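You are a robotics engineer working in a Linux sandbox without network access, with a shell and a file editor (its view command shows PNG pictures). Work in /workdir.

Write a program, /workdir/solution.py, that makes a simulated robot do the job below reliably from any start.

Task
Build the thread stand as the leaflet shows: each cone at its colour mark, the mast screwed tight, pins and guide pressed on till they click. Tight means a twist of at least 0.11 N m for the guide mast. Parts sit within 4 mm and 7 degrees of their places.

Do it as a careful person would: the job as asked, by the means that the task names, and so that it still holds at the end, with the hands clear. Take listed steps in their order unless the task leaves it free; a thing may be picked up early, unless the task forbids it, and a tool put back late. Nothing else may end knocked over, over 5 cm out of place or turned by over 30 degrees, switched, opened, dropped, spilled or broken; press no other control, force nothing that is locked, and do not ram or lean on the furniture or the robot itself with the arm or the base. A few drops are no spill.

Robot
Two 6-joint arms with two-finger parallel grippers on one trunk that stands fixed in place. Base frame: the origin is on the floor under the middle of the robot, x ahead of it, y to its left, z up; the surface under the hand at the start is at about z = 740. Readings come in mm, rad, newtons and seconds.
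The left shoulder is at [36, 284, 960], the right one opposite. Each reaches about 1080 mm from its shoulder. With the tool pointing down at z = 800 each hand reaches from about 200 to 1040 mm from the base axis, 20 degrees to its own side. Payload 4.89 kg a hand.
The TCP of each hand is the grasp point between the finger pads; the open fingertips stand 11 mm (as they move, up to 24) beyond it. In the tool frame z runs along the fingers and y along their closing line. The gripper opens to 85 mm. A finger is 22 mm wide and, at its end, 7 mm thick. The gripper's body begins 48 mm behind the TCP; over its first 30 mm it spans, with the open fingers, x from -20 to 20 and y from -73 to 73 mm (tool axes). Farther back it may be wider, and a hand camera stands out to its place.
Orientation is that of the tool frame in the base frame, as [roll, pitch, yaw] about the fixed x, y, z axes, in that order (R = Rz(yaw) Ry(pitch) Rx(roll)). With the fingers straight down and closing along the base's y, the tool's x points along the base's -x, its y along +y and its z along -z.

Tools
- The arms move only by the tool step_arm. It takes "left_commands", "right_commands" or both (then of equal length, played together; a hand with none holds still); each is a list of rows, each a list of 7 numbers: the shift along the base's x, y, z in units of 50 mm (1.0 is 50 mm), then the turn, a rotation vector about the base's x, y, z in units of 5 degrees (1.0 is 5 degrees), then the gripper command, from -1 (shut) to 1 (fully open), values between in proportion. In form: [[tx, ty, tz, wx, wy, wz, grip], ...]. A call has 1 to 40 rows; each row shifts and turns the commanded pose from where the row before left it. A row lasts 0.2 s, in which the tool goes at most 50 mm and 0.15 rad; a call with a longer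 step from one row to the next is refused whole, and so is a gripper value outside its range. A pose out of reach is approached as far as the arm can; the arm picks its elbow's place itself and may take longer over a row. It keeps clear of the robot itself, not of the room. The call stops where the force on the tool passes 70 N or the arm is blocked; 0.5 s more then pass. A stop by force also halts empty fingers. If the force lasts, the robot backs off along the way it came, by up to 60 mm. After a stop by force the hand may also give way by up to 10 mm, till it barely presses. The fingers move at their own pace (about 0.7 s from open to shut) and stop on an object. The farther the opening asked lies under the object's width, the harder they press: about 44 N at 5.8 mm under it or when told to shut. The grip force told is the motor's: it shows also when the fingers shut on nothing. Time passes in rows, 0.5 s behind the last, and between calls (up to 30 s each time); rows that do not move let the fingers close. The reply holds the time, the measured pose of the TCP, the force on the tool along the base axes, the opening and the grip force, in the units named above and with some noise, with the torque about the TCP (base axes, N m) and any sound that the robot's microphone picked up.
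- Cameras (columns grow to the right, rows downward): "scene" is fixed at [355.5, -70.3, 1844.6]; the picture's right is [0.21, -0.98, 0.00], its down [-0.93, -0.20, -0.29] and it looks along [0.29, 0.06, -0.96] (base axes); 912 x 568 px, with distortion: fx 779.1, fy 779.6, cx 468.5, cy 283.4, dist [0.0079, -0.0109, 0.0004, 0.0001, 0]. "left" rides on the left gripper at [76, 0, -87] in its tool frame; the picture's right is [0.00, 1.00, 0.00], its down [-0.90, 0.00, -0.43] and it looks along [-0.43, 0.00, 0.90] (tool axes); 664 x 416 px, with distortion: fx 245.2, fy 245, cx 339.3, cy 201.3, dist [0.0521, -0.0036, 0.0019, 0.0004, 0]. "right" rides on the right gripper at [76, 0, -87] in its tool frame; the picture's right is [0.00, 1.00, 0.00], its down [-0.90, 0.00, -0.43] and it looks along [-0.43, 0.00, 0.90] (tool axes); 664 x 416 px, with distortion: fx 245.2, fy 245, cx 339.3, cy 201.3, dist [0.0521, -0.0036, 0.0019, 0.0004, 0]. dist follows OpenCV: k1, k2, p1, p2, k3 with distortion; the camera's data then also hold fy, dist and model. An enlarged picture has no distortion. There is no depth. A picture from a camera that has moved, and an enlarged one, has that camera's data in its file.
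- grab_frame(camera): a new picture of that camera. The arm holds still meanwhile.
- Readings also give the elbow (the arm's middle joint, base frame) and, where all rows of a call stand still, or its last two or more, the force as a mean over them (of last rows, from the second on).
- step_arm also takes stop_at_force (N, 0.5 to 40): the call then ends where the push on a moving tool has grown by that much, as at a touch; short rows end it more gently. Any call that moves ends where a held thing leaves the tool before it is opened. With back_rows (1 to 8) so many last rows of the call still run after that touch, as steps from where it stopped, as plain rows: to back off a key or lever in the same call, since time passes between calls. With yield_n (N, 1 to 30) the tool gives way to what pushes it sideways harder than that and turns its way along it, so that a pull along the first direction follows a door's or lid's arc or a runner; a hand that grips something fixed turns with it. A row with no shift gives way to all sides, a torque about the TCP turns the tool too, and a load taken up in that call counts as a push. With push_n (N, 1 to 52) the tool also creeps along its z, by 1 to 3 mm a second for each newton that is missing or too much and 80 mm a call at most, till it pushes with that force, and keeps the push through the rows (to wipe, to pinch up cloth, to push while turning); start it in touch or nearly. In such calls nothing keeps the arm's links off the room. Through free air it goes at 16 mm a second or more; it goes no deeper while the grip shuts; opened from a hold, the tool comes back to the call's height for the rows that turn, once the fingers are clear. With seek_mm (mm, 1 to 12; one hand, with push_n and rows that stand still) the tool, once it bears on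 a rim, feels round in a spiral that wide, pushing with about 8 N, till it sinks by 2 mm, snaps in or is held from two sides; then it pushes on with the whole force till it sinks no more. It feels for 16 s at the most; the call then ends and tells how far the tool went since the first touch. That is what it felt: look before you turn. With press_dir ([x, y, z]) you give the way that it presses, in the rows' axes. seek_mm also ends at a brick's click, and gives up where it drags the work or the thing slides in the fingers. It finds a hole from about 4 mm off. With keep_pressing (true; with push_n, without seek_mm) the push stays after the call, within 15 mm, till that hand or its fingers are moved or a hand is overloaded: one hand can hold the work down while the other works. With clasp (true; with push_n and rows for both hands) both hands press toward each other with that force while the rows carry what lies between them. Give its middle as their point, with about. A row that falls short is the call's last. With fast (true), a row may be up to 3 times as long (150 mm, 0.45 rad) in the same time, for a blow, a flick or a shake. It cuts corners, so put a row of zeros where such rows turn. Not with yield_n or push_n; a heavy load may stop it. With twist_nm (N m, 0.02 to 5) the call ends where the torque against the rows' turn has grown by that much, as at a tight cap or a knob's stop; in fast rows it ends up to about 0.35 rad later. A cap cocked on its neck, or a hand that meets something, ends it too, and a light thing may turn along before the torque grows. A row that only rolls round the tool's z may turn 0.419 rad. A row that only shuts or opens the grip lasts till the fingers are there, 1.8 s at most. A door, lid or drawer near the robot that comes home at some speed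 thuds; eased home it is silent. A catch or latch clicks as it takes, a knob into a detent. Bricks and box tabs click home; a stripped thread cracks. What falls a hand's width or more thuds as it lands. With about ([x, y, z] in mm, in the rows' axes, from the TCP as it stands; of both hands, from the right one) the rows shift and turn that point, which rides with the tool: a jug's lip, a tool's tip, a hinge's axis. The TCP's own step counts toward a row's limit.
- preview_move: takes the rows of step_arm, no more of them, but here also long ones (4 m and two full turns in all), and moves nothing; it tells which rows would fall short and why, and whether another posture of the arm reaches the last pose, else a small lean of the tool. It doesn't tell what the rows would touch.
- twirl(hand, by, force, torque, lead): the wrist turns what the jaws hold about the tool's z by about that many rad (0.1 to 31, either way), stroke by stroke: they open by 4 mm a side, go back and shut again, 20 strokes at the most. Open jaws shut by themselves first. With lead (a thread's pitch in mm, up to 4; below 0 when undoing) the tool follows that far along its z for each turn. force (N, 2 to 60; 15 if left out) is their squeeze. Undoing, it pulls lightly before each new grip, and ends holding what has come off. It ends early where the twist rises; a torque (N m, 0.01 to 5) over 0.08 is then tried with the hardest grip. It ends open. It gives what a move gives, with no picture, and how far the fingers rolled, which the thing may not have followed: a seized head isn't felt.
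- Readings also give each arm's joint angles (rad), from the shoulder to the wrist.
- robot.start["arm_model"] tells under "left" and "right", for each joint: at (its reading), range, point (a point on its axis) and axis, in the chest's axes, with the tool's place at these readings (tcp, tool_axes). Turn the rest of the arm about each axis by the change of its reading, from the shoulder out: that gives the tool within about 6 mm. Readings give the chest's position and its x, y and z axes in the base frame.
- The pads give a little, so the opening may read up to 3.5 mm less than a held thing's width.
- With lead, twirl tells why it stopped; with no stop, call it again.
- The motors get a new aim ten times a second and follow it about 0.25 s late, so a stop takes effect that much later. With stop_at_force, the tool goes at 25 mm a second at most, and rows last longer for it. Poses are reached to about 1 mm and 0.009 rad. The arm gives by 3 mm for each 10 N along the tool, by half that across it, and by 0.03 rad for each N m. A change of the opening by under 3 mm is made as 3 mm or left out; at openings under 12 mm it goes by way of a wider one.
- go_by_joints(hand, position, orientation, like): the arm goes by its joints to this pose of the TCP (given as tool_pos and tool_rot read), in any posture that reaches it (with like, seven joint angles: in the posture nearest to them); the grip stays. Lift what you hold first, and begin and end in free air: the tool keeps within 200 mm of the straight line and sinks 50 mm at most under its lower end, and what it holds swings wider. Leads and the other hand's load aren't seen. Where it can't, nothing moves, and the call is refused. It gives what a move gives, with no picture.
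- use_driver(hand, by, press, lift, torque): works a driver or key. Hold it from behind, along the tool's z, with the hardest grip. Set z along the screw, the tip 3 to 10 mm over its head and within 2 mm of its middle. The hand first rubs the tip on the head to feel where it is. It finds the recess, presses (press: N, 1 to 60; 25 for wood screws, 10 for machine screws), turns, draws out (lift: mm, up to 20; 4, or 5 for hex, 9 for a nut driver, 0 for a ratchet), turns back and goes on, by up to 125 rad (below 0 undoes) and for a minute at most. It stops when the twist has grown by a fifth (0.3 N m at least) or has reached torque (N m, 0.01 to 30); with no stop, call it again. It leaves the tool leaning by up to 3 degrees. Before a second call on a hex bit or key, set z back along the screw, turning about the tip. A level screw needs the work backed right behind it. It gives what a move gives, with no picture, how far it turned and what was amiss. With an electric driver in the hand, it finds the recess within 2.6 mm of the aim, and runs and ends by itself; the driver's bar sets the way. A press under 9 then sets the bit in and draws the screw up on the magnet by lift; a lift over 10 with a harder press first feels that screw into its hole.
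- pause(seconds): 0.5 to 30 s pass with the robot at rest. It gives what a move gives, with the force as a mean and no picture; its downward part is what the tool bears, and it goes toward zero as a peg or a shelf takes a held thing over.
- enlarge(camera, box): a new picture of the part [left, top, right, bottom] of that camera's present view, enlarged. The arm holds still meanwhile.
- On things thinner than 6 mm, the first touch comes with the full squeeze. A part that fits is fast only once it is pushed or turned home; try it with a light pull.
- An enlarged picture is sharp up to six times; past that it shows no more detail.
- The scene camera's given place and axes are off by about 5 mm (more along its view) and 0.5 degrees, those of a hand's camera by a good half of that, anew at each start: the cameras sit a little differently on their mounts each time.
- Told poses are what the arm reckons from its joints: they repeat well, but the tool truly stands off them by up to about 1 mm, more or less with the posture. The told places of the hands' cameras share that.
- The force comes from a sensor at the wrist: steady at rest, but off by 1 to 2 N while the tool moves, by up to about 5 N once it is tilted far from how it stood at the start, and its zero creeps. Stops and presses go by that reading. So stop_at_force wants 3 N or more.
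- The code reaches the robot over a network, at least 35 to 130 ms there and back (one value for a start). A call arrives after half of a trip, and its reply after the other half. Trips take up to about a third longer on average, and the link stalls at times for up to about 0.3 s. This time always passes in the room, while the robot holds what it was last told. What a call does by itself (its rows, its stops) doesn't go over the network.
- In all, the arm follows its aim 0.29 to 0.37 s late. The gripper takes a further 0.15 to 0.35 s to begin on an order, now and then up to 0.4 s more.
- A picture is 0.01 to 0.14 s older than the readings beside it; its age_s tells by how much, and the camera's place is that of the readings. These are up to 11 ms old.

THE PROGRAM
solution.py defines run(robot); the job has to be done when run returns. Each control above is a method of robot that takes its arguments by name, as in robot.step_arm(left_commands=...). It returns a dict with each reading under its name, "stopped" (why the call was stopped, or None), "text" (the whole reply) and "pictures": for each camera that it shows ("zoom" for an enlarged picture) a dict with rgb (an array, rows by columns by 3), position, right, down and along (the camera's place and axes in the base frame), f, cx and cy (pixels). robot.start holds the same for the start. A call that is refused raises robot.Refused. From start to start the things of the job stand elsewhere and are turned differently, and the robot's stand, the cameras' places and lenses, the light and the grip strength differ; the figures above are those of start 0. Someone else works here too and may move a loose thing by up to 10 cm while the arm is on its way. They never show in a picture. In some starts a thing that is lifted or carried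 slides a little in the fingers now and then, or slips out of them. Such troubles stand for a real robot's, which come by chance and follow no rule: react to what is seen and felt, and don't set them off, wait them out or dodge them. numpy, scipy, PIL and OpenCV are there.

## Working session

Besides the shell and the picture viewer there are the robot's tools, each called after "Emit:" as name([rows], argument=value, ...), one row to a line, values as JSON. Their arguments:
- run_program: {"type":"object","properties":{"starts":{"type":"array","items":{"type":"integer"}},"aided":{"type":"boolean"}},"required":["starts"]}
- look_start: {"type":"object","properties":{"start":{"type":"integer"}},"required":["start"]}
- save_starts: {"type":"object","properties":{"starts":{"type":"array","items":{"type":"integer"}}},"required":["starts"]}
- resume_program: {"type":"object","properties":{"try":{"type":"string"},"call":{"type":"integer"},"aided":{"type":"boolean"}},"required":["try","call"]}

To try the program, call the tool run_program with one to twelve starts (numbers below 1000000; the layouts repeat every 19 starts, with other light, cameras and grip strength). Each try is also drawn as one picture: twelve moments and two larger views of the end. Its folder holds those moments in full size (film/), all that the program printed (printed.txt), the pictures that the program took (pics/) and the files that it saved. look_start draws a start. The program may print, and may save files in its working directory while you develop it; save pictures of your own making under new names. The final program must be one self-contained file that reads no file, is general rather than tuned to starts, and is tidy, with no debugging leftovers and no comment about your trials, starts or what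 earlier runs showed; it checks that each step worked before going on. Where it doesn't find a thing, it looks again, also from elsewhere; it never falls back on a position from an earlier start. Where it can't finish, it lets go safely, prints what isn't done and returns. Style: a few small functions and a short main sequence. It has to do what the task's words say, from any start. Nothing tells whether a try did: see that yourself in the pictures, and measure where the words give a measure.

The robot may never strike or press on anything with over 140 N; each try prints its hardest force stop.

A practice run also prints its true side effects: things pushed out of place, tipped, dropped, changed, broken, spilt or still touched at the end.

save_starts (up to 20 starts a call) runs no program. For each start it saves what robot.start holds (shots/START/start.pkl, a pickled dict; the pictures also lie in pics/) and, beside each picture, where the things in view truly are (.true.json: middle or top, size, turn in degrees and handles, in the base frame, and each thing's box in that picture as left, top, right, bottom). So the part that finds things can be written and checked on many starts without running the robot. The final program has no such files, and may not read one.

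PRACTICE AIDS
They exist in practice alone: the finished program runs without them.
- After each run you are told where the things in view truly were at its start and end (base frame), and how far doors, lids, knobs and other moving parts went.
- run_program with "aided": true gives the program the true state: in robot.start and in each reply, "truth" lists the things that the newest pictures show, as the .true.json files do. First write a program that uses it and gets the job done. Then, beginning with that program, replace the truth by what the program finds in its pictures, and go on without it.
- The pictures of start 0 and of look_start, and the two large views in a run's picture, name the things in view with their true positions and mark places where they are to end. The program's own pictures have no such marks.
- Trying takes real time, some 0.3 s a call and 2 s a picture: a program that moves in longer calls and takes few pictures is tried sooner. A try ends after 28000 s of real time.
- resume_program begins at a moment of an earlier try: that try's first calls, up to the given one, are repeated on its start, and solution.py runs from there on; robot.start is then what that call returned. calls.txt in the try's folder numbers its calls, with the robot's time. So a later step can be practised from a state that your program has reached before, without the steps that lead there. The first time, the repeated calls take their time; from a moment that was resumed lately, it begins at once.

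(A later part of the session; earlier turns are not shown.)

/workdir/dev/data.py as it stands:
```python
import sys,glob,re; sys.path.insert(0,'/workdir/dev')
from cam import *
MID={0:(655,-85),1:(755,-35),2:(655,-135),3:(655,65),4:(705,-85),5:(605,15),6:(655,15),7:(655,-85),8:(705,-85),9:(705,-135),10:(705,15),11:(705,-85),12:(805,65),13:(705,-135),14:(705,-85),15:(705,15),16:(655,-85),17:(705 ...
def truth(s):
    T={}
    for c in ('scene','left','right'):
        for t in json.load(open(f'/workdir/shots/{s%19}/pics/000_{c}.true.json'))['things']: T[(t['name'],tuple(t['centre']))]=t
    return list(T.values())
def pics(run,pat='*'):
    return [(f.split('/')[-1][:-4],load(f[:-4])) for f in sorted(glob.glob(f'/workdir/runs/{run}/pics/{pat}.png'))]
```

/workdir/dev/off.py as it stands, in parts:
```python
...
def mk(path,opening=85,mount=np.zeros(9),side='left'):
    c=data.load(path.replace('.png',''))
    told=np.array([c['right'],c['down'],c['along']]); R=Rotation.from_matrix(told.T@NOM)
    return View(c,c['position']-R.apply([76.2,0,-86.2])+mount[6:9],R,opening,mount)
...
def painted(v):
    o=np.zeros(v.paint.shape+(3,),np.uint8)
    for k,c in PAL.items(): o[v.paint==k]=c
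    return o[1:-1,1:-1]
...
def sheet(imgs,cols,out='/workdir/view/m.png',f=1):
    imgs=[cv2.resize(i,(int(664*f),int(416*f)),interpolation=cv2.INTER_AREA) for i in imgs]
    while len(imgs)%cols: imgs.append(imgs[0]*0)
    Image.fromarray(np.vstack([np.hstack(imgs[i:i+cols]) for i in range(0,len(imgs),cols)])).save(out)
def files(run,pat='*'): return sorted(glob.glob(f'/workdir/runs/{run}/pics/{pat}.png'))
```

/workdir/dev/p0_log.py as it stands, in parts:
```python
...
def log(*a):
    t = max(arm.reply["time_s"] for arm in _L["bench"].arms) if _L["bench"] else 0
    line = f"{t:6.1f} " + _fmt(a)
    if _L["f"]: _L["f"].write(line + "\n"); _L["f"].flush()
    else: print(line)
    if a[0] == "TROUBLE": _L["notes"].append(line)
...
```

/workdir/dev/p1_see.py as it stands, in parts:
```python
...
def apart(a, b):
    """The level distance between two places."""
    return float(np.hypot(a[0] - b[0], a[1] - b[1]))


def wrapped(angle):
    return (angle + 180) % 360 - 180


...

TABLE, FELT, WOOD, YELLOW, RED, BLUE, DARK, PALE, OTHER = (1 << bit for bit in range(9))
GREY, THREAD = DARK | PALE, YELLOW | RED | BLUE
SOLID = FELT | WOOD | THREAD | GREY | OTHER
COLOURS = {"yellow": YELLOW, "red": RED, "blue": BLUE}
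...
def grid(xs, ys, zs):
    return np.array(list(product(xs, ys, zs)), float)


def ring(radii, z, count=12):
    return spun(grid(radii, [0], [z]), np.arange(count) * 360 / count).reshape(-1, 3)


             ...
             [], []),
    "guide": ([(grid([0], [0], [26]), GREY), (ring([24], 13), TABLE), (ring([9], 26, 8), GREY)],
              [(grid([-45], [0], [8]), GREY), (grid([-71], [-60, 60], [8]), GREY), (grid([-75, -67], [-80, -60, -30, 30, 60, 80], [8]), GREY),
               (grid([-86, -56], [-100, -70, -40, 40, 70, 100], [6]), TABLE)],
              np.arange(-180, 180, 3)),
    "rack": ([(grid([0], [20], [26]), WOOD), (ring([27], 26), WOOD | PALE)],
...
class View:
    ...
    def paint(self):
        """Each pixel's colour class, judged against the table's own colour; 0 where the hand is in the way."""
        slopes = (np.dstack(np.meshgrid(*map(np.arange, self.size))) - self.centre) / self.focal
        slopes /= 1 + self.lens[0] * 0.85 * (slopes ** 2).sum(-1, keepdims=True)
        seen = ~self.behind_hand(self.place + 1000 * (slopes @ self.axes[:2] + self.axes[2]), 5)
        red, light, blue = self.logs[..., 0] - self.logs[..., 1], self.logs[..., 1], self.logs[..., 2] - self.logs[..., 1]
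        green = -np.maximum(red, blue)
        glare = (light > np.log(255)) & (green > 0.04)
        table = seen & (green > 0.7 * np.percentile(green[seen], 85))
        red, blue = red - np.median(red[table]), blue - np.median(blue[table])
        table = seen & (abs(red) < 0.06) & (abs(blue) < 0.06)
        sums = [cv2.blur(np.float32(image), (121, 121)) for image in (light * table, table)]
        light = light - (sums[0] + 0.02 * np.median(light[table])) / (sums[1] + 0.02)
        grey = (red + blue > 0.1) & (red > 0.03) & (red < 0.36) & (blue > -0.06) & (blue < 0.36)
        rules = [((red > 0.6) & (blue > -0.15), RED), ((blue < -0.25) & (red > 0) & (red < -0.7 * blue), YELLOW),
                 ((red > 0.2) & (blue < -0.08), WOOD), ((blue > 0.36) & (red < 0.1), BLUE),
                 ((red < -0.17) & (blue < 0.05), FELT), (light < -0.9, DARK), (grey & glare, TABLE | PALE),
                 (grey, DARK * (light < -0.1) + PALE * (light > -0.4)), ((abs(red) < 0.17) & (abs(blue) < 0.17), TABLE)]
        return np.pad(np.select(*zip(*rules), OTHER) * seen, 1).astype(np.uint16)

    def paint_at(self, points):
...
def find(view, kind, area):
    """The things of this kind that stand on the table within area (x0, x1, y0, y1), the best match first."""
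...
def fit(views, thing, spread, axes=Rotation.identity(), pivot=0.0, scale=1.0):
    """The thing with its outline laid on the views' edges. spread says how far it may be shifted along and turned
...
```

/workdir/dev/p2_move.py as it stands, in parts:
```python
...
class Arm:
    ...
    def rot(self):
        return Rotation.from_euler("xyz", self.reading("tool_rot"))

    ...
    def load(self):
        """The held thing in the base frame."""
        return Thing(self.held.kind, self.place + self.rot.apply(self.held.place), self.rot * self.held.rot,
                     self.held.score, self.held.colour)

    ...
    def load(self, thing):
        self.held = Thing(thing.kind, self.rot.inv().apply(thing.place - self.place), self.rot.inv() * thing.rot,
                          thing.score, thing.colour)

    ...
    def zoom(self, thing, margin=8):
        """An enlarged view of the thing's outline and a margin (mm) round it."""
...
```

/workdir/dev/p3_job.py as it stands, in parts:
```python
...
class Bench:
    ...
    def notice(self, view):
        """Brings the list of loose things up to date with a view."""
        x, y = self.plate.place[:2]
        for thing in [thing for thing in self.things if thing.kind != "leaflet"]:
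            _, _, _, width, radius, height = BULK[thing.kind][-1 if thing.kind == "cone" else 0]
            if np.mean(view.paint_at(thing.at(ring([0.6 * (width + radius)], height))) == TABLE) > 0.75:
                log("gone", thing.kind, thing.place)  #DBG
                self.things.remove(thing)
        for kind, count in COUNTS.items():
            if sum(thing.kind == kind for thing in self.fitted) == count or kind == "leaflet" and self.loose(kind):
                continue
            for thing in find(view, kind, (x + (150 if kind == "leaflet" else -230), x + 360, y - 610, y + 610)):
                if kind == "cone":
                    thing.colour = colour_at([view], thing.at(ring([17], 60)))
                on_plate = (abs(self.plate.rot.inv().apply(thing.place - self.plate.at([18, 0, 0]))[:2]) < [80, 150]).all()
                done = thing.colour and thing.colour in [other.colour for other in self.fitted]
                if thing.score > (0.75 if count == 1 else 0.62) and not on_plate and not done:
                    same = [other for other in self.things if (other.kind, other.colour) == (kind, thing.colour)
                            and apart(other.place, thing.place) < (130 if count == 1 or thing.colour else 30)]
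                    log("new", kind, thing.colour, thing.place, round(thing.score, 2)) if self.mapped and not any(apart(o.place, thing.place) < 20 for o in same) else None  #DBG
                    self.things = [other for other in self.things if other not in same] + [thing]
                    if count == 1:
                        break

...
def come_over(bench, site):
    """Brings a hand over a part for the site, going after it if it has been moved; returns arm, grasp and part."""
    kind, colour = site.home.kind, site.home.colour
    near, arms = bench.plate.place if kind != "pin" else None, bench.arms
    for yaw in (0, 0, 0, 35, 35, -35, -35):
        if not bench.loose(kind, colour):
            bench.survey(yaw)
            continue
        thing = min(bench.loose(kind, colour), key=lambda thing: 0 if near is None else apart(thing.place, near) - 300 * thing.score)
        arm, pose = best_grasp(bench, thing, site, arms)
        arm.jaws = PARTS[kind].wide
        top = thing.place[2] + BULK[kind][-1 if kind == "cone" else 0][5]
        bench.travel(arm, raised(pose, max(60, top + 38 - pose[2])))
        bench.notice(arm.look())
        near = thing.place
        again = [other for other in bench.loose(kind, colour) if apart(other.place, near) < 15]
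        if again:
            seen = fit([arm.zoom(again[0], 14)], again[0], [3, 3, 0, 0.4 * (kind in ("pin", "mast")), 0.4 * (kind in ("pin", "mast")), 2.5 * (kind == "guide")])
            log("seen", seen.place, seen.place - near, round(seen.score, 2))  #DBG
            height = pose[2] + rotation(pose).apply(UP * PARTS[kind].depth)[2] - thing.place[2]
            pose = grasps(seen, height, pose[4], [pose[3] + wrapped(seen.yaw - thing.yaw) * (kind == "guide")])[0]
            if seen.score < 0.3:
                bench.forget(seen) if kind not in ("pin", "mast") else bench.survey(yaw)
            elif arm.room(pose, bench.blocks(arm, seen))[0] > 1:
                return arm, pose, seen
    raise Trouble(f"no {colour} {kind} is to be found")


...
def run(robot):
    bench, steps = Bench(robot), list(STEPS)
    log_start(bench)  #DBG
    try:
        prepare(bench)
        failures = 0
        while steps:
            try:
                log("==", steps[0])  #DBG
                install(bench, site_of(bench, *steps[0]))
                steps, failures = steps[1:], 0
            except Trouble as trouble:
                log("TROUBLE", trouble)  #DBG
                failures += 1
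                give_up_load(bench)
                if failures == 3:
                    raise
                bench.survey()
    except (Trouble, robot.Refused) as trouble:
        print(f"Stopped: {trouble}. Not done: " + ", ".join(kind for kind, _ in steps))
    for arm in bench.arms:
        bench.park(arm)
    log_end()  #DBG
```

View /workdir/runs/008_start0/film.png

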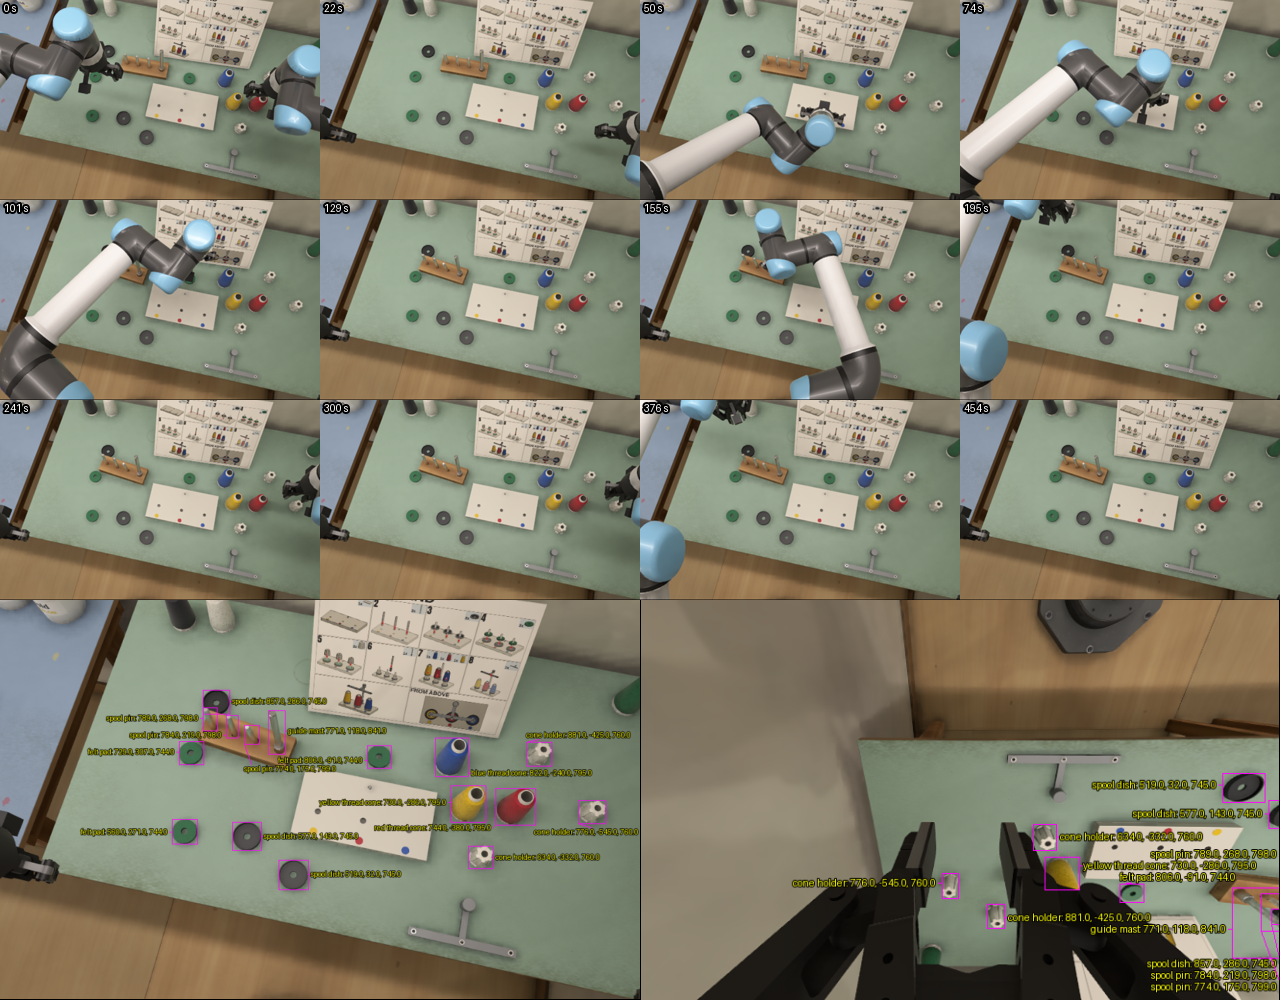

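```bash
cd /workdir; sed -n 1,75p runs/008_start0/calls.txt | cut -c1-200; head -20 runs/008_start12/log.txt | cut -c1-330;  head -20 runs/008_start3/log.txt | cut -c1-330
```

```text
1 2.1 s step_arm
2 3.8 s step_arm
3 3.9 s grab_frame
4 5.7 s step_arm
5 7.8 s step_arm
6 7.8 s grab_frame
7 9.5 s step_arm
8 9.5 s grab_frame
9 11.4 s step_arm
10 11.4 s grab_frame
11 14.3 s step_arm
12 14.4 s grab_frame
13 16.6 s step_arm
14 16.7 s grab_frame
15 20.0 s step_arm
16 21.7 s step_arm
17 21.7 s grab_frame
18 23.4 s step_arm
19 23.4 s grab_frame
20 25.3 s step_arm
21 25.3 s grab_frame
22 28.6 s step_arm
23 28.6 s grab_frame
24 31.7 s step_arm
25 31.8 s grab_frame
26 33.7 s step_arm
27 33.8 s grab_frame
28 36.7 s step_arm
29 36.7 s grab_frame
30 42.0 s step_arm
31 46.0 s step_arm
32 46.0 s grab_frame
33 50.0 s step_arm
34 50.1 s grab_frame
35 52.1 s step_arm
36 52.2 s grab_frame
37 55.1 s step_arm
38 55.2 s grab_frame
39 60.0 s step_arm
40 60.1 s grab_frame
41 60.5 s enlarge
42 63.0 s step_arm
43 63.0 s grab_frame
44 64.9 s step_arm
45 65.0 s grab_frame
46 66.9 s step_arm
47 66.9 s grab_frame
48 70.6 s step_arm
49 70.7 s grab_frame
50 73.6 s step_arm
51 73.7 s grab_frame
52 77.0 s step_arm
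53 78.8 s step_arm
54 78.8 s grab_frame
55 80.5 s step_arm
56 80.6 s grab_frame
57 82.5 s step_arm
58 82.6 s grab_frame
59 86.7 s step_arm
60 86.9 s grab_frame
61 87.2 s enlarge
62 91.6 s step_arm
63 93.5 s step_arm
64 93.6 s grab_frame
65 96.1 s step_arm
66 96.2 s grab_frame
67 98.1 s step_arm
68 98.1 s grab_frame
69 100.9 s step_arm
70 101.0 s grab_frame
71 103.8 s step_arm
72 103.8 s grab_frame
73 107.4 s step_arm
74 109.5 s step_arm
75 109.6 s grab_frame
  29.2 survey [] [('r', 944, 368), ('l', 1045, 32), ('d', 677, 342), ('d', 823, 514), ('p', 641, 126), ('p', 695, 245), ('p', 774, 336), ('h', 647, -87), ('d', 664, 34), ('g', 760, -260), ('cr', 843, -384), ('cy', 844, -238), ('h', 931, -381), ('h', 1046, -252), ('cb', 947, -152)]
  40.2 calib 20 [0.1 0.4 -3.5 0.0 0.3 -0.3 -3.3 2.2 1.1 -0.4] [0.06, 0.16]
  60.2 calib 20 [1.9 2.0 -1.6 0.1 0.3 -0.1 -3.2 -0.3 0.1 0.2] [0.06, 0.17]
  60.2 marks ['yellow', 'red', 'blue'] [802.5 66.2 740.0]
  60.2 == ('pin', 0)
  60.2 grasp pin left [957.2 295.0 821.0 -60.0  8.0  0.0] 37
  65.5   truth pin [-5.7 61.3 -0.4] tilt 0 yaw -79.0
  65.5 seen [960.1 289.6 746.0] [2.6 -4.8 0.0] 0.01
  70.9 new rack [911.5 428.2 740.0] 1.0
  89.3 survey [] [('l', 1045, 32), ('r', 911, 428), ('d', 677, 343), ('d', 824, 514), ('p', 641, 127), ('p', 695, 246), ('p', 774, 338), ('d', 661, 38), ('h', 647, -86), ('g', 756, -259), ('cr', 838, -384), ('cy', 838, -237), ('h', 927, -382), ('h', 1042, -252), ('cb', 946, -147)]
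  89.3 grasp pin left [918.7 353.6 821.0 -60.0  0.0  0.0] 35
  98.1   truth pin [-2.9 52.1 -0.4] tilt 0 yaw -82.0
  98.1 seen [919.4 355.4 746.0] [0.7 1.8 0.0] 0.18
 121.9 survey [] [('l', 1045, 32), ('d', 822, 523), ('r', 916, 428), ('d', 677, 343), ('p', 641, 127), ('p', 695, 247), ('p', 774, 338), ('h', 644, -89), ('d', 661, 38), ('g', 756, -259), ('cr', 838, -384), ('cy', 840, -237), ('h', 926, -381), ('h', 1043, -252), ('cb', 944, -149)]
 121.9 grasp pin left [923.2 353.5 821.0 -60.0  0.0  0.0] 35
 130.5   truth pin [-7.3 52.2 -0.4] tilt 0 yaw -82.0
 130.5 seen [927.4 362.4 746.0] [4.2 8.9 0.0] 0.22
 154.5 survey [] [('l', 1045, 32), ('d', 821, 522), ('r', 918, 428), ('d', 677, 342), ('p', 641, 127), ('p', 695, 246), ('p', 775, 338), ('d', 661, 38), ('h', 647, -87), ('g', 756, -259), ('cr', 838, -382), ('cy', 839, -237), ('h', 926, -381), ('h', 1042, -251), ('cb', 945, -148)]
 154.5 grasp pin left [924.9 353.6 821.0 -60.0  0.0  0.0] 35
 163.1   truth pin [-9.1 52.2 -0.4] tilt 0 yaw -82.0
  27.8 survey ['rack'] [('d', 754, 538), ('h', 832, -63), ('l', 888, 67), ('d', 509, 257), ('p', 646, 295), ('p', 585, 423), ('p', 504, 27), ('g', 539, -187), ('h', 653, -433), ('d', 803, 69), ('h', 787, -393), ('cy', 829, -159), ('cr', 836, -240), ('cb', 731, -162)]
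  55.4 survey ['rack'] [('l', 888, 67), ('p', 589, 436), ('d', 753, 538), ('p', 653, 296), ('d', 509, 257), ('d', 798, 70), ('p', 504, 27), ('h', 653, -432), ('h', 830, -63), ('g', 539, -187), ('h', 785, -391), ('cb', 733, -166), ('cy', 829, -156), ('cr', 835, -237)]
  83.3 survey ['rack'] [('l', 888, 67), ('d', 513, 264), ('d', 749, 538), ('p', 591, 433), ('d', 800, 69), ('p', 507, 27), ('p', 647, 294), ('g', 540, -188), ('h', 831, -64), ('cb', 734, -168), ('h', 653, -432), ('h', 787, -396), ('cr', 836, -246), ('cy', 829, -157)]
  96.3 calib 20 [-0.9 -0.5 0.1 -0.4 -0.1 0.2 4.5 -1.2 0.9 0.5] [0.08, 0.23]
 114.4 calib 20 [-1.4 -0.1 -9.3 0.1 -0.0 -0.1 2.9 -0.4 0.5 -0.0] [0.05, 0.22]
 114.4 new guide [780.5 147.0 740.0] 0.83
 114.4 marks ['yellow', 'red', 'blue'] [658.5 64.0 740.0]
 114.4 == ('pin', 0)
 120.1 new guide [683.5 510.2 740.0] 1.0
 120.1 new rack [725.5 327.0 740.0] 0.75
 122.4 gone guide [780.5 147.0 740.0]
 122.4 gone guide [683.5 510.2 740.0]
 141.8 survey [] [('l', 888, 67), ('r', 734, 330), ('d', 752, 543), ('h', 832, -67), ('d', 508, 261), ('p', 650, 300), ('p', 587, 434), ('p', 503, 24), ('g', 539, -189), ('h', 656, -436), ('d', 803, 66), ('h', 790, -396), ('cy', 832, -159), ('cr', 841, -241), ('cb', 732, -165)]
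 141.8 grasp pin left [731.9 255.0 821.0 60.0  0.0  0.0] 35
 148.4   truth pin [13.1 54.5 3.0] tilt 6 yaw -91.0
 148.4 seen [726.2 261.0 746.0] [-5.7 6.0 0.0] 0.18
 174.7 survey [] [('l', 888, 67), ('r', 734, 330), ('d', 754, 541), ('h', 832, -67), ('d', 509, 261), ('p', 650, 300), ('p', 587, 433), ('p', 504, 24), ('g', 540, -190), ('h', 656, -435), ('d', 803, 67), ('h', 788, -396), ('cy', 831, -160), ('cb', 731, -165), ('cr', 839, -243)]
 174.7 grasp pin left [731.9 255.0 821.0 60.0  0.0  0.0] 35
 181.2   truth pin [13.1 54.5 3.0] tilt 6 yaw -91.0
 181.2 seen [724.7 263.8 746.0] [-7.1 8.8 0.0] 0.22
```

```bash
cd /workdir/dev; cat off.py; cat mock.py | head -120; cat build.py; ls /workdir/runs/008_start3/pics | head -60 | tr '\n' ' '
```

```text
import sys; sys.path.insert(0,'/workdir/dev')
from p1_see import *
import data, glob, pickle
from PIL import Image
np.set_printoptions(suppress=True,precision=2,linewidth=170)
NOM=np.array([[0,1,0],[-.9026,0,-.4306],[-.4306,0,.9026]])
def mk(path,opening=85,mount=np.zeros(9),side='left'):
    c=data.load(path.replace('.png',''))
    told=np.array([c['right'],c['down'],c['along']]); R=Rotation.from_matrix(told.T@NOM)
    return View(c,c['position']-R.apply([76.2,0,-86.2])+mount[6:9],R,opening,mount)
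PAL={0:(0,0,0),TABLE:(120,200,140),FELT:(0,100,0),WOOD:(190,120,40),YELLOW:(255,255,0),RED:(255,0,0),BLUE:(0,0,255),DARK:(60,60,60),PALE:(255,255,255),GREY:(160,160,160),OTHER:(255,0,255)}
def painted(v):
    o=np.zeros(v.paint.shape+(3,),np.uint8)
    for k,c in PAL.items(): o[v.paint==k]=c
    return o[1:-1,1:-1]
def draw(v,th,img=None,scale=1,col=(255,0,255)):
    img=v.picture['rgb'].copy() if img is None else img
    p,_=outline(th.kind,th.rot.inv().apply(v.place-th.place)); P=th.at(p*scale); P=P[v.shows(P)]
    for u in v.pixels(P): cv2.circle(img,(int(u[0]*16),int(u[1]*16)),20,col,-1,cv2.LINE_AA,4)
    return img
def sheet(imgs,cols,out='/workdir/view/m.png',f=1):
    imgs=[cv2.resize(i,(int(664*f),int(416*f)),interpolation=cv2.INTER_AREA) for i in imgs]
    while len(imgs)%cols: imgs.append(imgs[0]*0)
    Image.fromarray(np.vstack([np.hstack(imgs[i:i+cols]) for i in range(0,len(imgs),cols)])).save(out)
def files(run,pat='*'): return sorted(glob.glob(f'/workdir/runs/{run}/pics/{pat}.png'))
import sys,pickle,numpy as np,copy,time; sys.path.insert(0,'/workdir'); sys.path.insert(0,'/workdir/dev')
import solution as S, data
from scipy.spatial.transform import Rotation as Rot
LAY=pickle.load(open('/workdir/dev/lay.pkl','rb'))
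class Robot:
    class Refused(Exception): pass
    def __init__(s,n):
        s.start=pickle.load(open(f'/workdir/shots/{n}/start.pkl','rb')); s.r={k:v for k,v in s.start.items() if k!='pictures'}; s.r['stopped']=None; s.yaw={'left':0,'right':0}; s.calls=0
    def step_arm(s,**k):
        s.calls+=1
        for h,sg in (('left',1),('right',-1)):
            rows=k.get(h+'_commands')
            if not rows: continue
            assert len(rows)<=40
            p=np.array(s.r[h+'_tool_pos']); R=Rot.from_euler('xyz',s.r[h+'_tool_rot'])
            for r in rows:
                r=np.array(r); assert np.linalg.norm(r[:3])<=1 and np.linalg.norm(r[3:6])*5<=8.59 and abs(r[6])<=1,r
                p=p+r[:3]*50; R=Rot.from_rotvec(r[3:6]*5,degrees=True)*R; s.yaw[h]+=r[5]*5
                s.r['time_s']+=max(.2,np.linalg.norm(r[:3])*2*('stop_at_force' in k))
            s.r['time_s']+=.6
            s.r={**s.r,h+'_tool_pos':p,h+'_tool_rot':R.as_euler('xyz'),h+'_joint angles':[0]*6+[np.radians(s.yaw[h])*sg],'stopped':None}
        return s.r
    def twirl(s,**k): return {**s.r,'stopped':'twist'}
def go(n):
    def notice(b,v):
        if not getattr(b,'once',0): b.once=1; b.things=[S.Thing(k,p,S.turn(y),1,c) for k,p,y,c in LAY[n]]
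    S.Bench.notice=notice; S.Arm.look=lambda s:1; S.Arm.zoom=lambda s,*a:1
    S.find=lambda *a:[S.Thing('plate',np.array([*data.MID[n],740.]))]
    S.fit=lambda v,t,*a:S.Thing(t.kind,t.place.copy(),t.rot,1.,t.colour); S.check_hold=lambda a:None; S.is_fast=lambda a:True
    def cal(v,p): S.log('calibviews',len(v)); return np.zeros(9),0
    S.calibrate=cal; S.colour_at=lambda v,P:['yellow','red','blue'][int(round(1-(P[0][1]-data.MID[n][1])/95))]
    r=Robot(n); t=time.process_time(); S.run(r); L=open('log.txt').read().split('\n')
    print(n,'sim',round(r.r['time_s']),'calls',r.calls,'cpu',round(time.process_time()-t),[l.split()[-1] for l in L if 'calibv' in l],' '.join(f"{l.split()[2][:3]}{l.split()[3][0].upper()}{l.split('[')[1].split()[4].split('.')[0]}:{l.split()[-1]}" for l in L if ' grasp' in l))
    print('   ',[l[7:] for l in L if ' way' in l and int(l.split()[-1])<6 or ' mast ' in l and 'grasp' not in l and 'CONF' not in l])
for n in map(int,sys.argv[1:]): go(n)
import sys,re
s=''.join(open(f'/workdir/dev/{p}.py').read() for p in ('p1_see','p0_log','p2_move','p3_job'))
if 'final' in sys.argv:
    s=re.sub(r'\n\n# DBG-BEGIN.*?# DBG-END\n','',s,flags=re.S); s=''.join(l for l in s.splitlines(True) if '#DBG' not in l)
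for a in sys.argv[1:]:
    if a.endswith('.py'): s+='\n\n'+open(a).read()
open('/workdir/solution.py','w').write(s)
000_left.json 000_left.png 000_right.json 000_right.png 000_scene.json 000_scene.png 003_left.json 003_left.png 006_left.json 006_left.png 008_left.json 008_left.png 010_left.json 010_left.png 013_left.json 013_left.png 015_left.json 015_left.png 019_right.json 019_right.png 021_right.json 021_right.png 024_right.json 024_right.png 028_left.json 028_left.png 030_left.json 030_left.png 033_left.json 033_left.png 035_left.json 035_left.png 038_left.json 038_left.png 042_right.json 042_right.png 044_right.json 044_right.png 046_right.json 046_right.png 050_left.json 050_left.png 053_left.json 053_left.png 055_left.json 055_left.png 058_left.json 058_left.png 060_left.json 060_left.png 064_right.json 064_right.png 066_right.json 066_right.png 069_right.json 069_right.png 071_right.json 071_right.png 074_right.json 074_right.png 
```

```bash
cd /workdir/dev; sed -i 's/^RACK_PINS, RACK_MAST = .*/RACK_PINS, RACK_MAST = [[-75, 0, 6], [-27, 0, 6], [21, 0, 6]], [75, 0, 6]/' p1_see.py
cat > t7.py <<'E'
from off import *
fs=[f for f in files('008_start3','0[01]*_left') if '000' not in f][1:6]+files('008_start3','069*')
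ims=[]
for f in fs:
    v=mk(f); r=find(v,'rack',(430,1020,-550,670)); print(f[-14:],[(t.place,round(t.yaw),round(t.score,2)) for t in r[:2]])
    ims+=[v.picture['rgb'],painted(v)]
sheet(ims[:8],2)
E
python3 t7.py
```

```text
s/006_left.png [(array([721., 335., 740.]), -100, np.float64(0.51))]
s/008_left.png [(array([734.8, 339.5, 740. ]), -91, np.float64(0.38))]
s/010_left.png [(array([742. , 321.5, 740. ]), -98, np.float64(0.43))]
s/013_left.png []
s/015_left.png [(array([719.5, 320. , 740. ]), -92, np.float64(0.6))]
/069_right.png []
```

View /workdir/view/m.png

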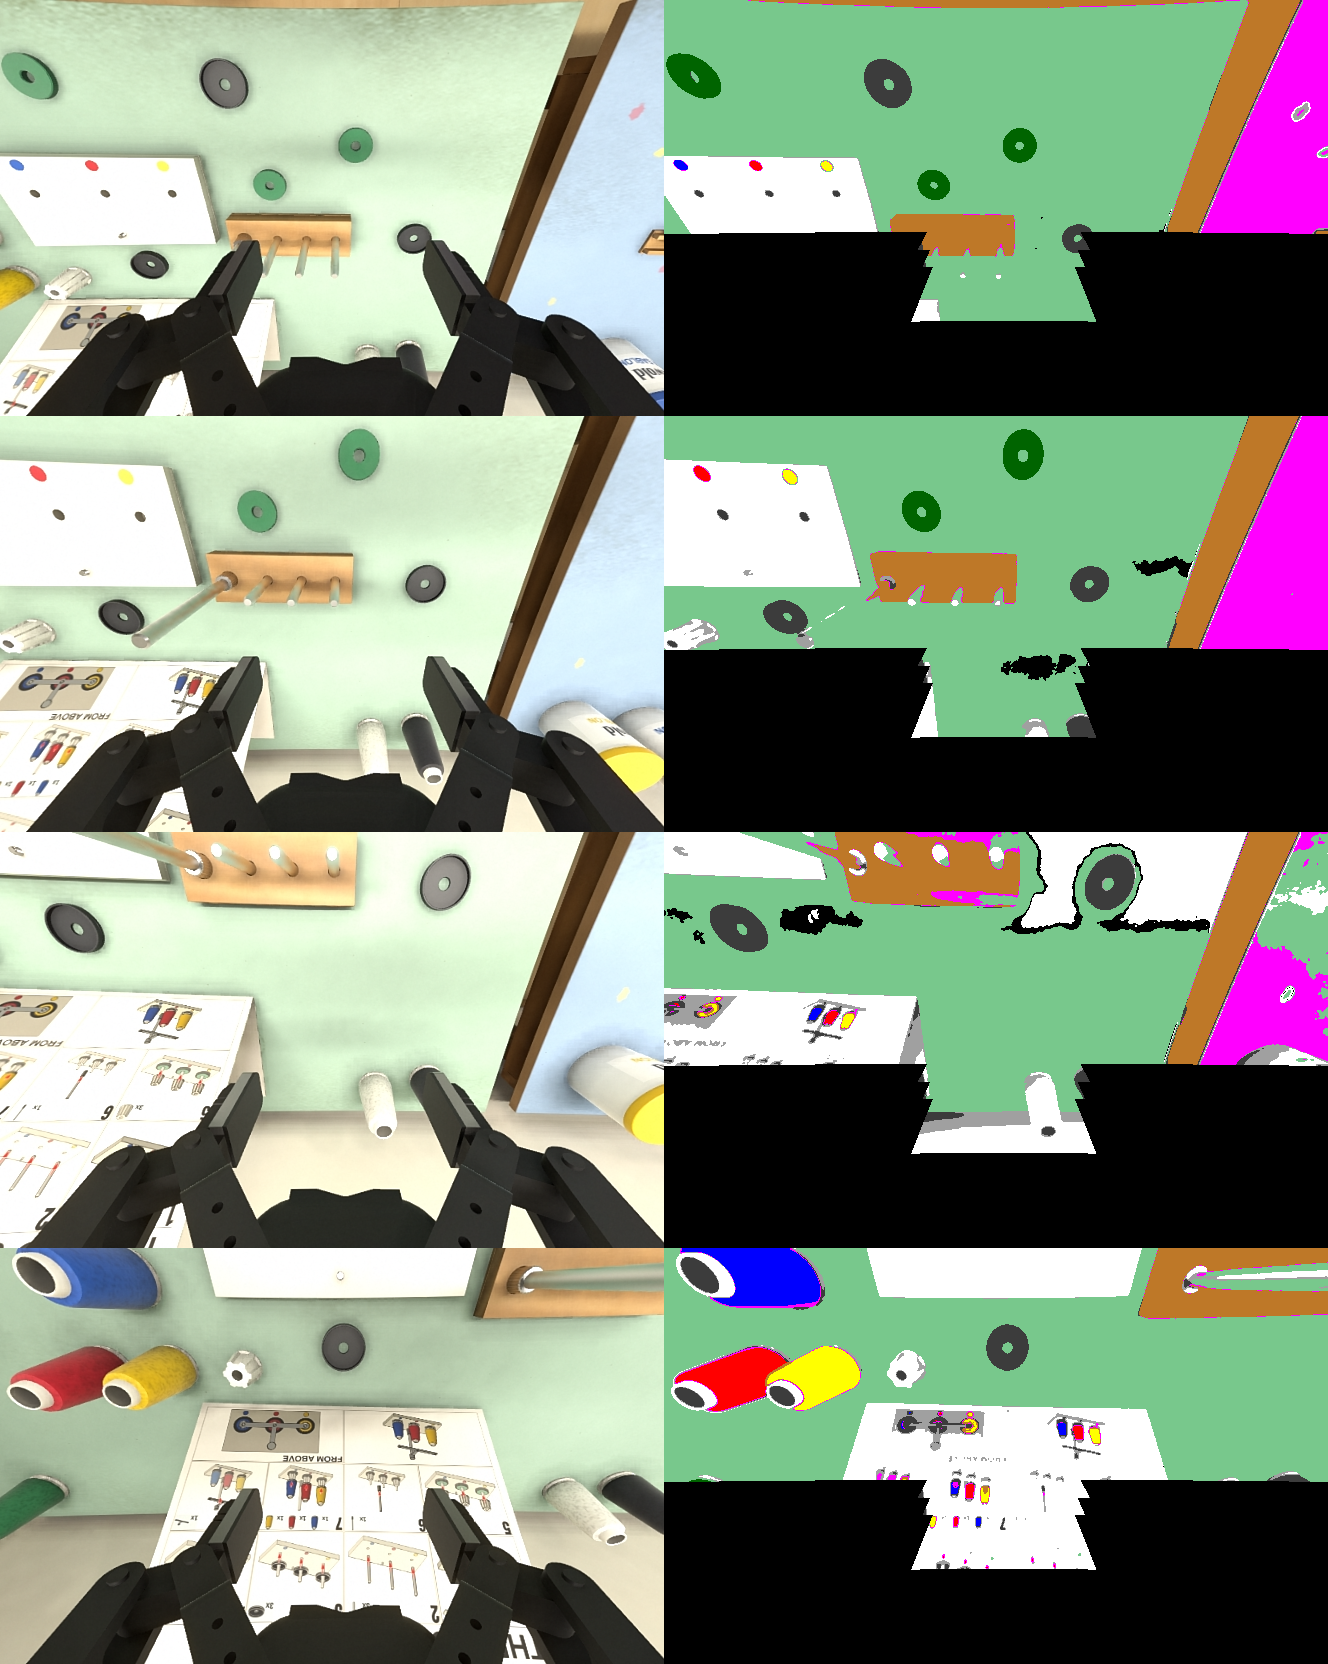

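```bash
cd /workdir/dev; python3 - <<'E'
s=open('p1_see.py').read()
s=s.replace("""TABLE, FELT, WOOD, YELLOW, RED, BLUE, DARK, PALE, OTHER = (1 << bit for bit in range(9))
GREY, THREAD = DARK | PALE, YELLOW | RED | BLUE
""","""MAT, FELT, WOOD, YELLOW, RED, BLUE, DARK, LIGHT, GLARE, OTHER = (1 << bit for bit in range(10))
TABLE, PALE, METAL, THREAD = MAT | GLARE, LIGHT | GLARE, DARK | LIGHT, YELLOW | RED | BLUE
GREY = DARK | PALE
""")
s=s.replace("""    "guide": ([(grid([0], [0], [26]), GREY), (ring([24], 13), TABLE), (ring([9], 26, 8), GREY)],
              [(grid([-45], [0], [8]), GREY), (grid([-71], [-60, 60], [8]), GREY), (grid([-75, -67], [-80, -60, -30, 30, 60, 80], [8]), GREY),
""","""    "guide": ([(grid([0], [0], [26]), GREY), (ring([24], 13), TABLE), (ring([9], 26, 8), GREY)],
              [(grid([-45], [0], [8]), METAL), (grid([-71], [-60, 60], [8]), METAL),
               (grid([-75, -67], [-80, -60, -30, 30, 60, 80], [8]), METAL),
""")
s=s.replace("""(grey & glare, TABLE | PALE),
                 (grey, DARK * (light < -0.1) + PALE * (light > -0.4)), ((abs(red) < 0.17) & (abs(blue) < 0.17), TABLE)]
        return np.pad(np.select(*zip(*rules), OTHER) * seen, 1).astype(np.uint16)
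""","""(grey & glare, GLARE),
                 (grey, DARK * (light < -0.1) + LIGHT * (light > -0.4)), ((abs(red) < 0.17) & (abs(blue) < 0.17), MAT)]
        paint = np.select(*zip(*rules), OTHER)
        behind_pins = cv2.morphologyEx(np.uint8(paint == WOOD), cv2.MORPH_CLOSE, np.ones((25, 25), np.uint8))
        return np.pad((paint | WOOD * behind_pins) * seen, 1).astype(np.uint16)
""")
open('p1_see.py','w').write(s)
s=open('p3_job.py').read()
s=s.replace("height))) == TABLE) > 0.75","height))) == MAT) > 0.75")
open('p3_job.py','w').write(s)
s=open('off.py').read()
s=s.replace("TABLE:(120,200,140)","MAT:(120,200,140),GLARE:(200,255,220)").replace("PALE:(255,255,255),GREY:(160","LIGHT:(255,255,255),METAL:(160").replace("    return o[1:-1,1:-1]","    o[(v.paint&WOOD>0)&(v.paint!=WOOD)]=(220,160,90)\n    return o[1:-1,1:-1]")
open('off.py','w').write(s)
E
cat > t7.py <<'E'
from off import *
import lay
for run in ['008_start3','008_start0','008_start12']+[f.split('/')[-1] for f in sorted(glob.glob('/workdir/runs/006_*'))]:
    n=int(run.split('start')[1]); L=pickle.load(open('lay.pkl','rb')).get(n%19)
    fs=[f for f in files(run,'*') if ('left' in f or 'right' in f) and '000' not in f][:14]
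    out=[]
    for f in fs:
        v=mk(f); x,y=data.MID[n%19]
        for kind in ('rack','guide'):
            tr=[l for l in L if l[0]==kind][0]
            for t in find(v,kind,(x-230,x+360,y-610,y+610))[:1]:
                if t.score>.55: out.append(f"{kind[0]}{t.score:.2f}:{apart(t.place,tr[1]):.0f}/{wrapped(t.yaw-tr[2]):.0f}")
    print(run,' '.join(sorted(out)))
E
cat lay.py | head -30; python3 t7.py
```

```text
from off import *
import importlib.util
sys.path.insert(0,'/workdir'); import solution as S
C=pickle.load(open('C.pkl','rb')); out={}
class R: start=pickle.load(open('/workdir/shots/0/start.pkl','rb'))
for s in (0,1,2,3,4,5,6,7,8,9,10,12):
    b=S.Bench(R); b.plate=S.Thing('plate',np.array([*data.MID[s],740.]))
    for side in ('left','right'):
        for f in files(f'006_start{s}','*'+side)[:9]: b.notice(mk(f,mount=C[s,side]))
    print(s,b.missing(),len(b.things)); out[s]=[(t.kind,t.place,t.yaw,t.colour) for t in b.things]
pickle.dump(out,open('lay.pkl','wb'))
0 [] 15
1 [] 15
2 [] 15
3 [] 15
4 [] 15
5 [] 15
6 [] 15
7 [] 15
8 [] 15
9 [] 15
10 ['holder'] 14
12 [] 15
008_start3 g0.92:1/1 g0.92:9/1 r0.69:15/1 r0.73:20/1 r0.83:5/1 r1.00:12/-2
008_start0 g0.92:5/-1 r0.83:4/-2 r0.94:5/-3 r1.00:4/-2 r1.00:5/-2
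008_start12 g0.83:5/0 g0.83:5/0 g0.92:1/-0 r1.00:3/-0 r1.00:5/-0
006_start0 g0.75:5/-1 g0.75:8/-1 g0.92:4/-1 g0.92:4/-1 g0.92:5/-1 r1.00:2/-0 r1.00:5/-1 r1.00:5/1
006_start1 g0.92:4/-0 r0.83:5/-0
006_start10 g0.92:4/-0 g0.92:6/-0 g0.92:6/-0 r0.61:12/2 r0.88:7/1 r1.00:4/-1
006_start12 g0.75:7/0 g0.83:3/0 g0.92:0/-0 r1.00:3/-1 r1.00:4/1
006_start2 g0.92:0/0 g0.92:3/0 g0.92:3/0 r0.58:7/2 r0.69:11/-1 r1.00:12/-1
006_start3 g0.92:1/1 g0.92:10/1 g0.92:2/0 r0.61:11/-1
006_start4 g0.92:3/0 r0.83:7/1 r0.88:4/2
006_start5 g0.92:2/-0 g0.92:3/-0 g0.92:3/-1 r0.69:11/3 r0.80:2/-0 r1.00:8/1
006_start6 g0.75:7/-1 g0.83:2/2 g0.92:1/-0 g0.92:3/-1 g0.92:3/0 r0.75:1/-0 r0.94:2/-0
006_start7 g0.62:2/0 g0.73:1/-0 g0.92:5/0 r0.56:2/0 r0.73:3/-2 r1.00:1/-0
006_start8 g0.83:3/0 g0.92:2/0 g0.92:3/0 g0.92:4/0 g0.92:5/0 r0.83:1/-1 r1.00:4/-0
006_start9 g0.83:4/0 g0.83:5/0 g0.92:3/-0 r0.83:8/-2 r1.00:2/-0
```

```bash
cd /workdir/dev; python3 - <<'E'
s=open('p3_job.py').read()
s=s.replace("""            seen = fit([arm.zoom(again[0], 14)], again[0], [3, 3, 0, 0.4 * (kind in ("pin", "mast")), 0.4 * (kind in ("pin", "mast")), 2.5 * (kind == "guide")])
""","""            spread = [4, 4, 0, 1.5, 1.5, 0] if kind in ("pin", "mast") else [3, 3, 0, 0, 0, 2.5 * (kind == "guide")]
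            seen = fit([arm.zoom(again[0], 16)], again[0], spread)
""")
s=s.replace("""log("seen", seen.place, seen.place - near, round(seen.score, 2))""","""log("seen", seen.place, seen.place - again[0].place, (seen.rot * again[0].rot.inv()).as_rotvec(degrees=True), round(seen.score, 2))""")
s=s.replace("if failures == 3:","if failures == 2:")
open('p3_job.py','w').write(s)
E
python3 build.py; python3 mock.py 0 12 | cut -c1-400
```

```text
Stopped: no clear way. Not done: mast, cone, cone, cone, guide
 289.8 TROUBLE no clear way
 309.0 TROUBLE no clear way
0 sim 312 calls 179 cpu 2 ['4', '4'] pinL0:39 pinL0:38 pinL16:33 disL0:40 disL0:39 disL0:39 padL0:40 padL0:40 padL0:40 holR0:37 holR0:40 holR0:40 masR0:40 masR0:40Traceback (most recent call last):
  File "/workdir/dev/mock.py", line 35, in <module>
    for n in map(int,sys.argv[1:]): go(n)
                                    ~~^^^
  File "/workdir/dev/mock.py", line 34, in go
    print('   ',[l[7:] for l in L if ' way' in l and int(l.split()[-1])<6 or ' mast ' in l and 'grasp' not in l and 'CONF' not in l])
                                                     ~~~^^^^^^^^^^^^^^^
ValueError: invalid literal for int() with base 10: 'way'
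```

Emit:
run_program(starts=[0,12,3], aided=true)

```text
start 0: the program ran to its end; ended at 309 s after 231 calls; force stops 0; side effects: none; picture: runs/009_start0/film.png
truly, at the start (base frame, mm): spool dish middle [577.0, 143.0, 745.0], turned -148.0 degrees; felt pad middle [806.0, -91.0, 744.0], turned 76.0 degrees; cone holder middle [634.0, -332.0, 760.0], turned -92.0 degrees; yellow thread cone middle [730.0, -286.0, 795.0], turned -30.0 degrees; spool dish middle [519.0, 32.0, 745.0], turned -31.0 degrees; felt pad middle [560.0, 271.0, 744.0], turned -52.0 degrees; cone holder middle [776.0, -545.0, 760.0], turned -90.0 degrees; red thread cone middle [744.0, -380.0, 795.0], turned -16.0 degrees; spool dish middle [856.0, 284.0, 745.0], turned -34.0 degrees; felt pad middle [729.0, 307.0, 744.0], turned -164.0 degrees; cone holder middle [881.0, -425.0, 760.0], turned 4.0 degrees; blue thread cone middle [822.0, -240.0, 795.0], turned 87.0 degrees; spool pin middle [810.0, 182.0, 798.0], turned -89.0 degrees; spool pin middle [811.0, 134.0, 798.0], turned -89.0 degrees; spool pin middle [812.0, 86.0, 798.0], turned -89.0 degrees; guide mast middle [813.0, 32.0, 841.0], turned -89.0 degrees
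truly, at the end (base frame, mm): spool dish middle [577.0, 143.0, 745.0], turned -148.0 degrees; felt pad middle [806.0, -91.0, 744.0], turned 76.0 degrees; cone holder middle [634.0, -332.0, 760.0], turned -92.0 degrees; yellow thread cone middle [730.0, -286.0, 795.0], turned -30.0 degrees; spool dish middle [519.0, 32.0, 745.0], turned -31.0 degrees; felt pad middle [560.0, 271.0, 744.0], turned -52.0 degrees; cone holder middle [776.0, -545.0, 760.0], turned -90.0 degrees; red thread cone middle [744.0, -380.0, 795.0], turned -16.0 degrees; spool dish middle [856.0, 284.0, 745.0], turned -34.0 degrees; felt pad middle [729.0, 307.0, 744.0], turned -164.0 degrees; cone holder middle [881.0, -425.0, 760.0], turned 4.0 degrees; blue thread cone middle [822.0, -240.0, 795.0], turned 87.0 degrees; spool pin middle [856.0, 183.0, 764.0], turned -118.0 degrees; spool pin middle [690.0, 103.0, 746.0], turned 30.0 degrees; spool pin middle [808.0, 84.0, 798.0], turned -87.0 degrees; guide mast middle [812.0, 30.0, 841.0], turned -86.0 degrees
Stopped: the pin does not go on. Not done: pin, pin, pin, dish, dish, dish, pad, pad, pad, holder, holder, holder, mast, cone, cone, cone, guide
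  96.6 TROUBLE the pin does not click home
 296.5 TROUBLE the pin does not go on

start 12: the program ran to its end; ended at 457 s after 342 calls; force stops 0; side effects: none; picture: runs/009_start12/film.png
truly, at the start (base frame, mm): spool dish middle [662.0, 38.0, 745.0], turned 96.0 degrees; felt pad middle [643.0, 127.0, 744.0], turned -90.0 degrees; cone holder middle [648.0, -89.0, 760.0], turned -21.0 degrees; yellow thread cone middle [843.0, -239.0, 795.0], turned 16.0 degrees; spool dish middle [681.0, 342.0, 745.0], turned -117.0 degrees; felt pad middle [699.0, 247.0, 744.0], turned -32.0 degrees; cone holder middle [1045.0, -254.0, 760.0], turned -121.0 degrees; red thread cone middle [841.0, -383.0, 795.0], turned 168.0 degrees; spool dish middle [825.0, 523.0, 745.0], turned 77.0 degrees; felt pad middle [779.0, 338.0, 744.0], turned 92.0 degrees; cone holder middle [929.0, -383.0, 760.0], turned -58.0 degrees; blue thread cone middle [947.0, -150.0, 795.0], turned -29.0 degrees; spool pin middle [938.0, 442.0, 798.0], turned -81.0 degrees; spool pin middle [946.0, 394.0, 798.0], turned -81.0 degrees; spool pin middle [953.0, 347.0, 798.0], turned -81.0 degrees; guide mast middle [961.0, 294.0, 841.0], turned -81.0 degrees
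truly, at the end (base frame, mm): spool dish middle [662.0, 38.0, 745.0], turned 96.0 degrees; felt pad middle [643.0, 127.0, 744.0], turned -90.0 degrees; cone holder middle [648.0, -89.0, 760.0], turned -21.0 degrees; yellow thread cone middle [843.0, -239.0, 795.0], turned 16.0 degrees; spool dish middle [681.0, 342.0, 745.0], turned -117.0 degrees; felt pad middle [699.0, 247.0, 744.0], turned -32.0 degrees; cone holder middle [1045.0, -254.0, 760.0], turned -121.0 degrees; red thread cone middle [841.0, -383.0, 795.0], turned 168.0 degrees; spool dish middle [825.0, 523.0, 745.0], turned 77.0 degrees; felt pad middle [779.0, 338.0, 744.0], turned 92.0 degrees; cone holder middle [929.0, -383.0, 760.0], turned -58.0 degrees; blue thread cone middle [947.0, -150.0, 795.0], turned -29.0 degrees; spool pin middle [986.0, 452.0, 766.0], turned -103.0 degrees; spool pin middle [962.0, 399.0, 772.0], turned -73.0 degrees; spool pin middle [954.0, 347.0, 798.0], turned -82.0 degrees; guide mast middle [962.0, 294.0, 841.0], turned -82.0 degrees
Stopped: the pin does not go on. Not done: pin, pin, pin, dish, dish, dish, pad, pad, pad, holder, holder, holder, mast, cone, cone, cone, guide
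 233.7 TROUBLE the pin does not go on
 442.6 TROUBLE the pin does not go on

start 3: the program ran to its end; ended at 283 s after 206 calls; force stops 0; side effects: none; picture: runs/009_start3/film.png
truly, at the start (base frame, mm): spool dish middle [804.0, 70.0, 745.0], turned -84.0 degrees; felt pad middle [503.0, 28.0, 744.0], turned 100.0 degrees; cone holder middle [652.0, -434.0, 760.0], turned -105.0 degrees; yellow thread cone middle [829.0, -159.0, 795.0], turned -104.0 degrees; spool dish middle [749.0, 543.0, 745.0], turned -80.0 degrees; felt pad middle [585.0, 436.0, 744.0], turned -177.0 degrees; cone holder middle [829.0, -65.0, 760.0], turned -125.0 degrees; red thread cone middle [832.0, -245.0, 795.0], turned -15.0 degrees; spool dish middle [506.0, 262.0, 745.0], turned 113.0 degrees; felt pad middle [648.0, 302.0, 744.0], turned -93.0 degrees; cone holder middle [786.0, -394.0, 760.0], turned 176.0 degrees; blue thread cone middle [733.0, -169.0, 795.0], turned 179.0 degrees; spool pin middle [736.0, 406.0, 798.0], turned -91.0 degrees; spool pin middle [736.0, 358.0, 798.0], turned -91.0 degrees; spool pin middle [735.0, 310.0, 798.0], turned -91.0 degrees; guide mast middle [734.0, 256.0, 841.0], turned -91.0 degrees
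truly, at the end (base frame, mm): spool dish middle [804.0, 70.0, 745.0], turned -84.0 degrees; felt pad middle [503.0, 28.0, 744.0], turned 100.0 degrees; cone holder middle [652.0, -434.0, 760.0], turned -105.0 degrees; yellow thread cone middle [829.0, -159.0, 795.0], turned -104.0 degrees; spool dish middle [749.0, 543.0, 745.0], turned -80.0 degrees; felt pad middle [585.0, 436.0, 744.0], turned -177.0 degrees; cone holder middle [829.0, -65.0, 760.0], turned -125.0 degrees; red thread cone middle [832.0, -245.0, 795.0], turned -15.0 degrees; spool dish middle [506.0, 262.0, 745.0], turned 113.0 degrees; felt pad middle [648.0, 302.0, 744.0], turned -93.0 degrees; cone holder middle [786.0, -394.0, 760.0], turned 176.0 degrees; blue thread cone middle [733.0, -169.0, 795.0], turned 179.0 degrees; spool pin middle [737.0, 406.0, 798.0], turned -147.0 degrees; spool pin middle [736.0, 358.0, 798.0], turned -91.0 degrees; spool pin middle [735.0, 310.0, 798.0], turned -91.0 degrees; guide mast middle [734.0, 256.0, 841.0], turned -91.0 degrees
Stopped: the pin does not go on. Not done: pin, pin, pin, dish, dish, dish, pad, pad, pad, holder, holder, holder, mast, cone, cone, cone, guide
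  68.3 TROUBLE the pin is not between the jaws
 270.6 TROUBLE the pin does not go on
```

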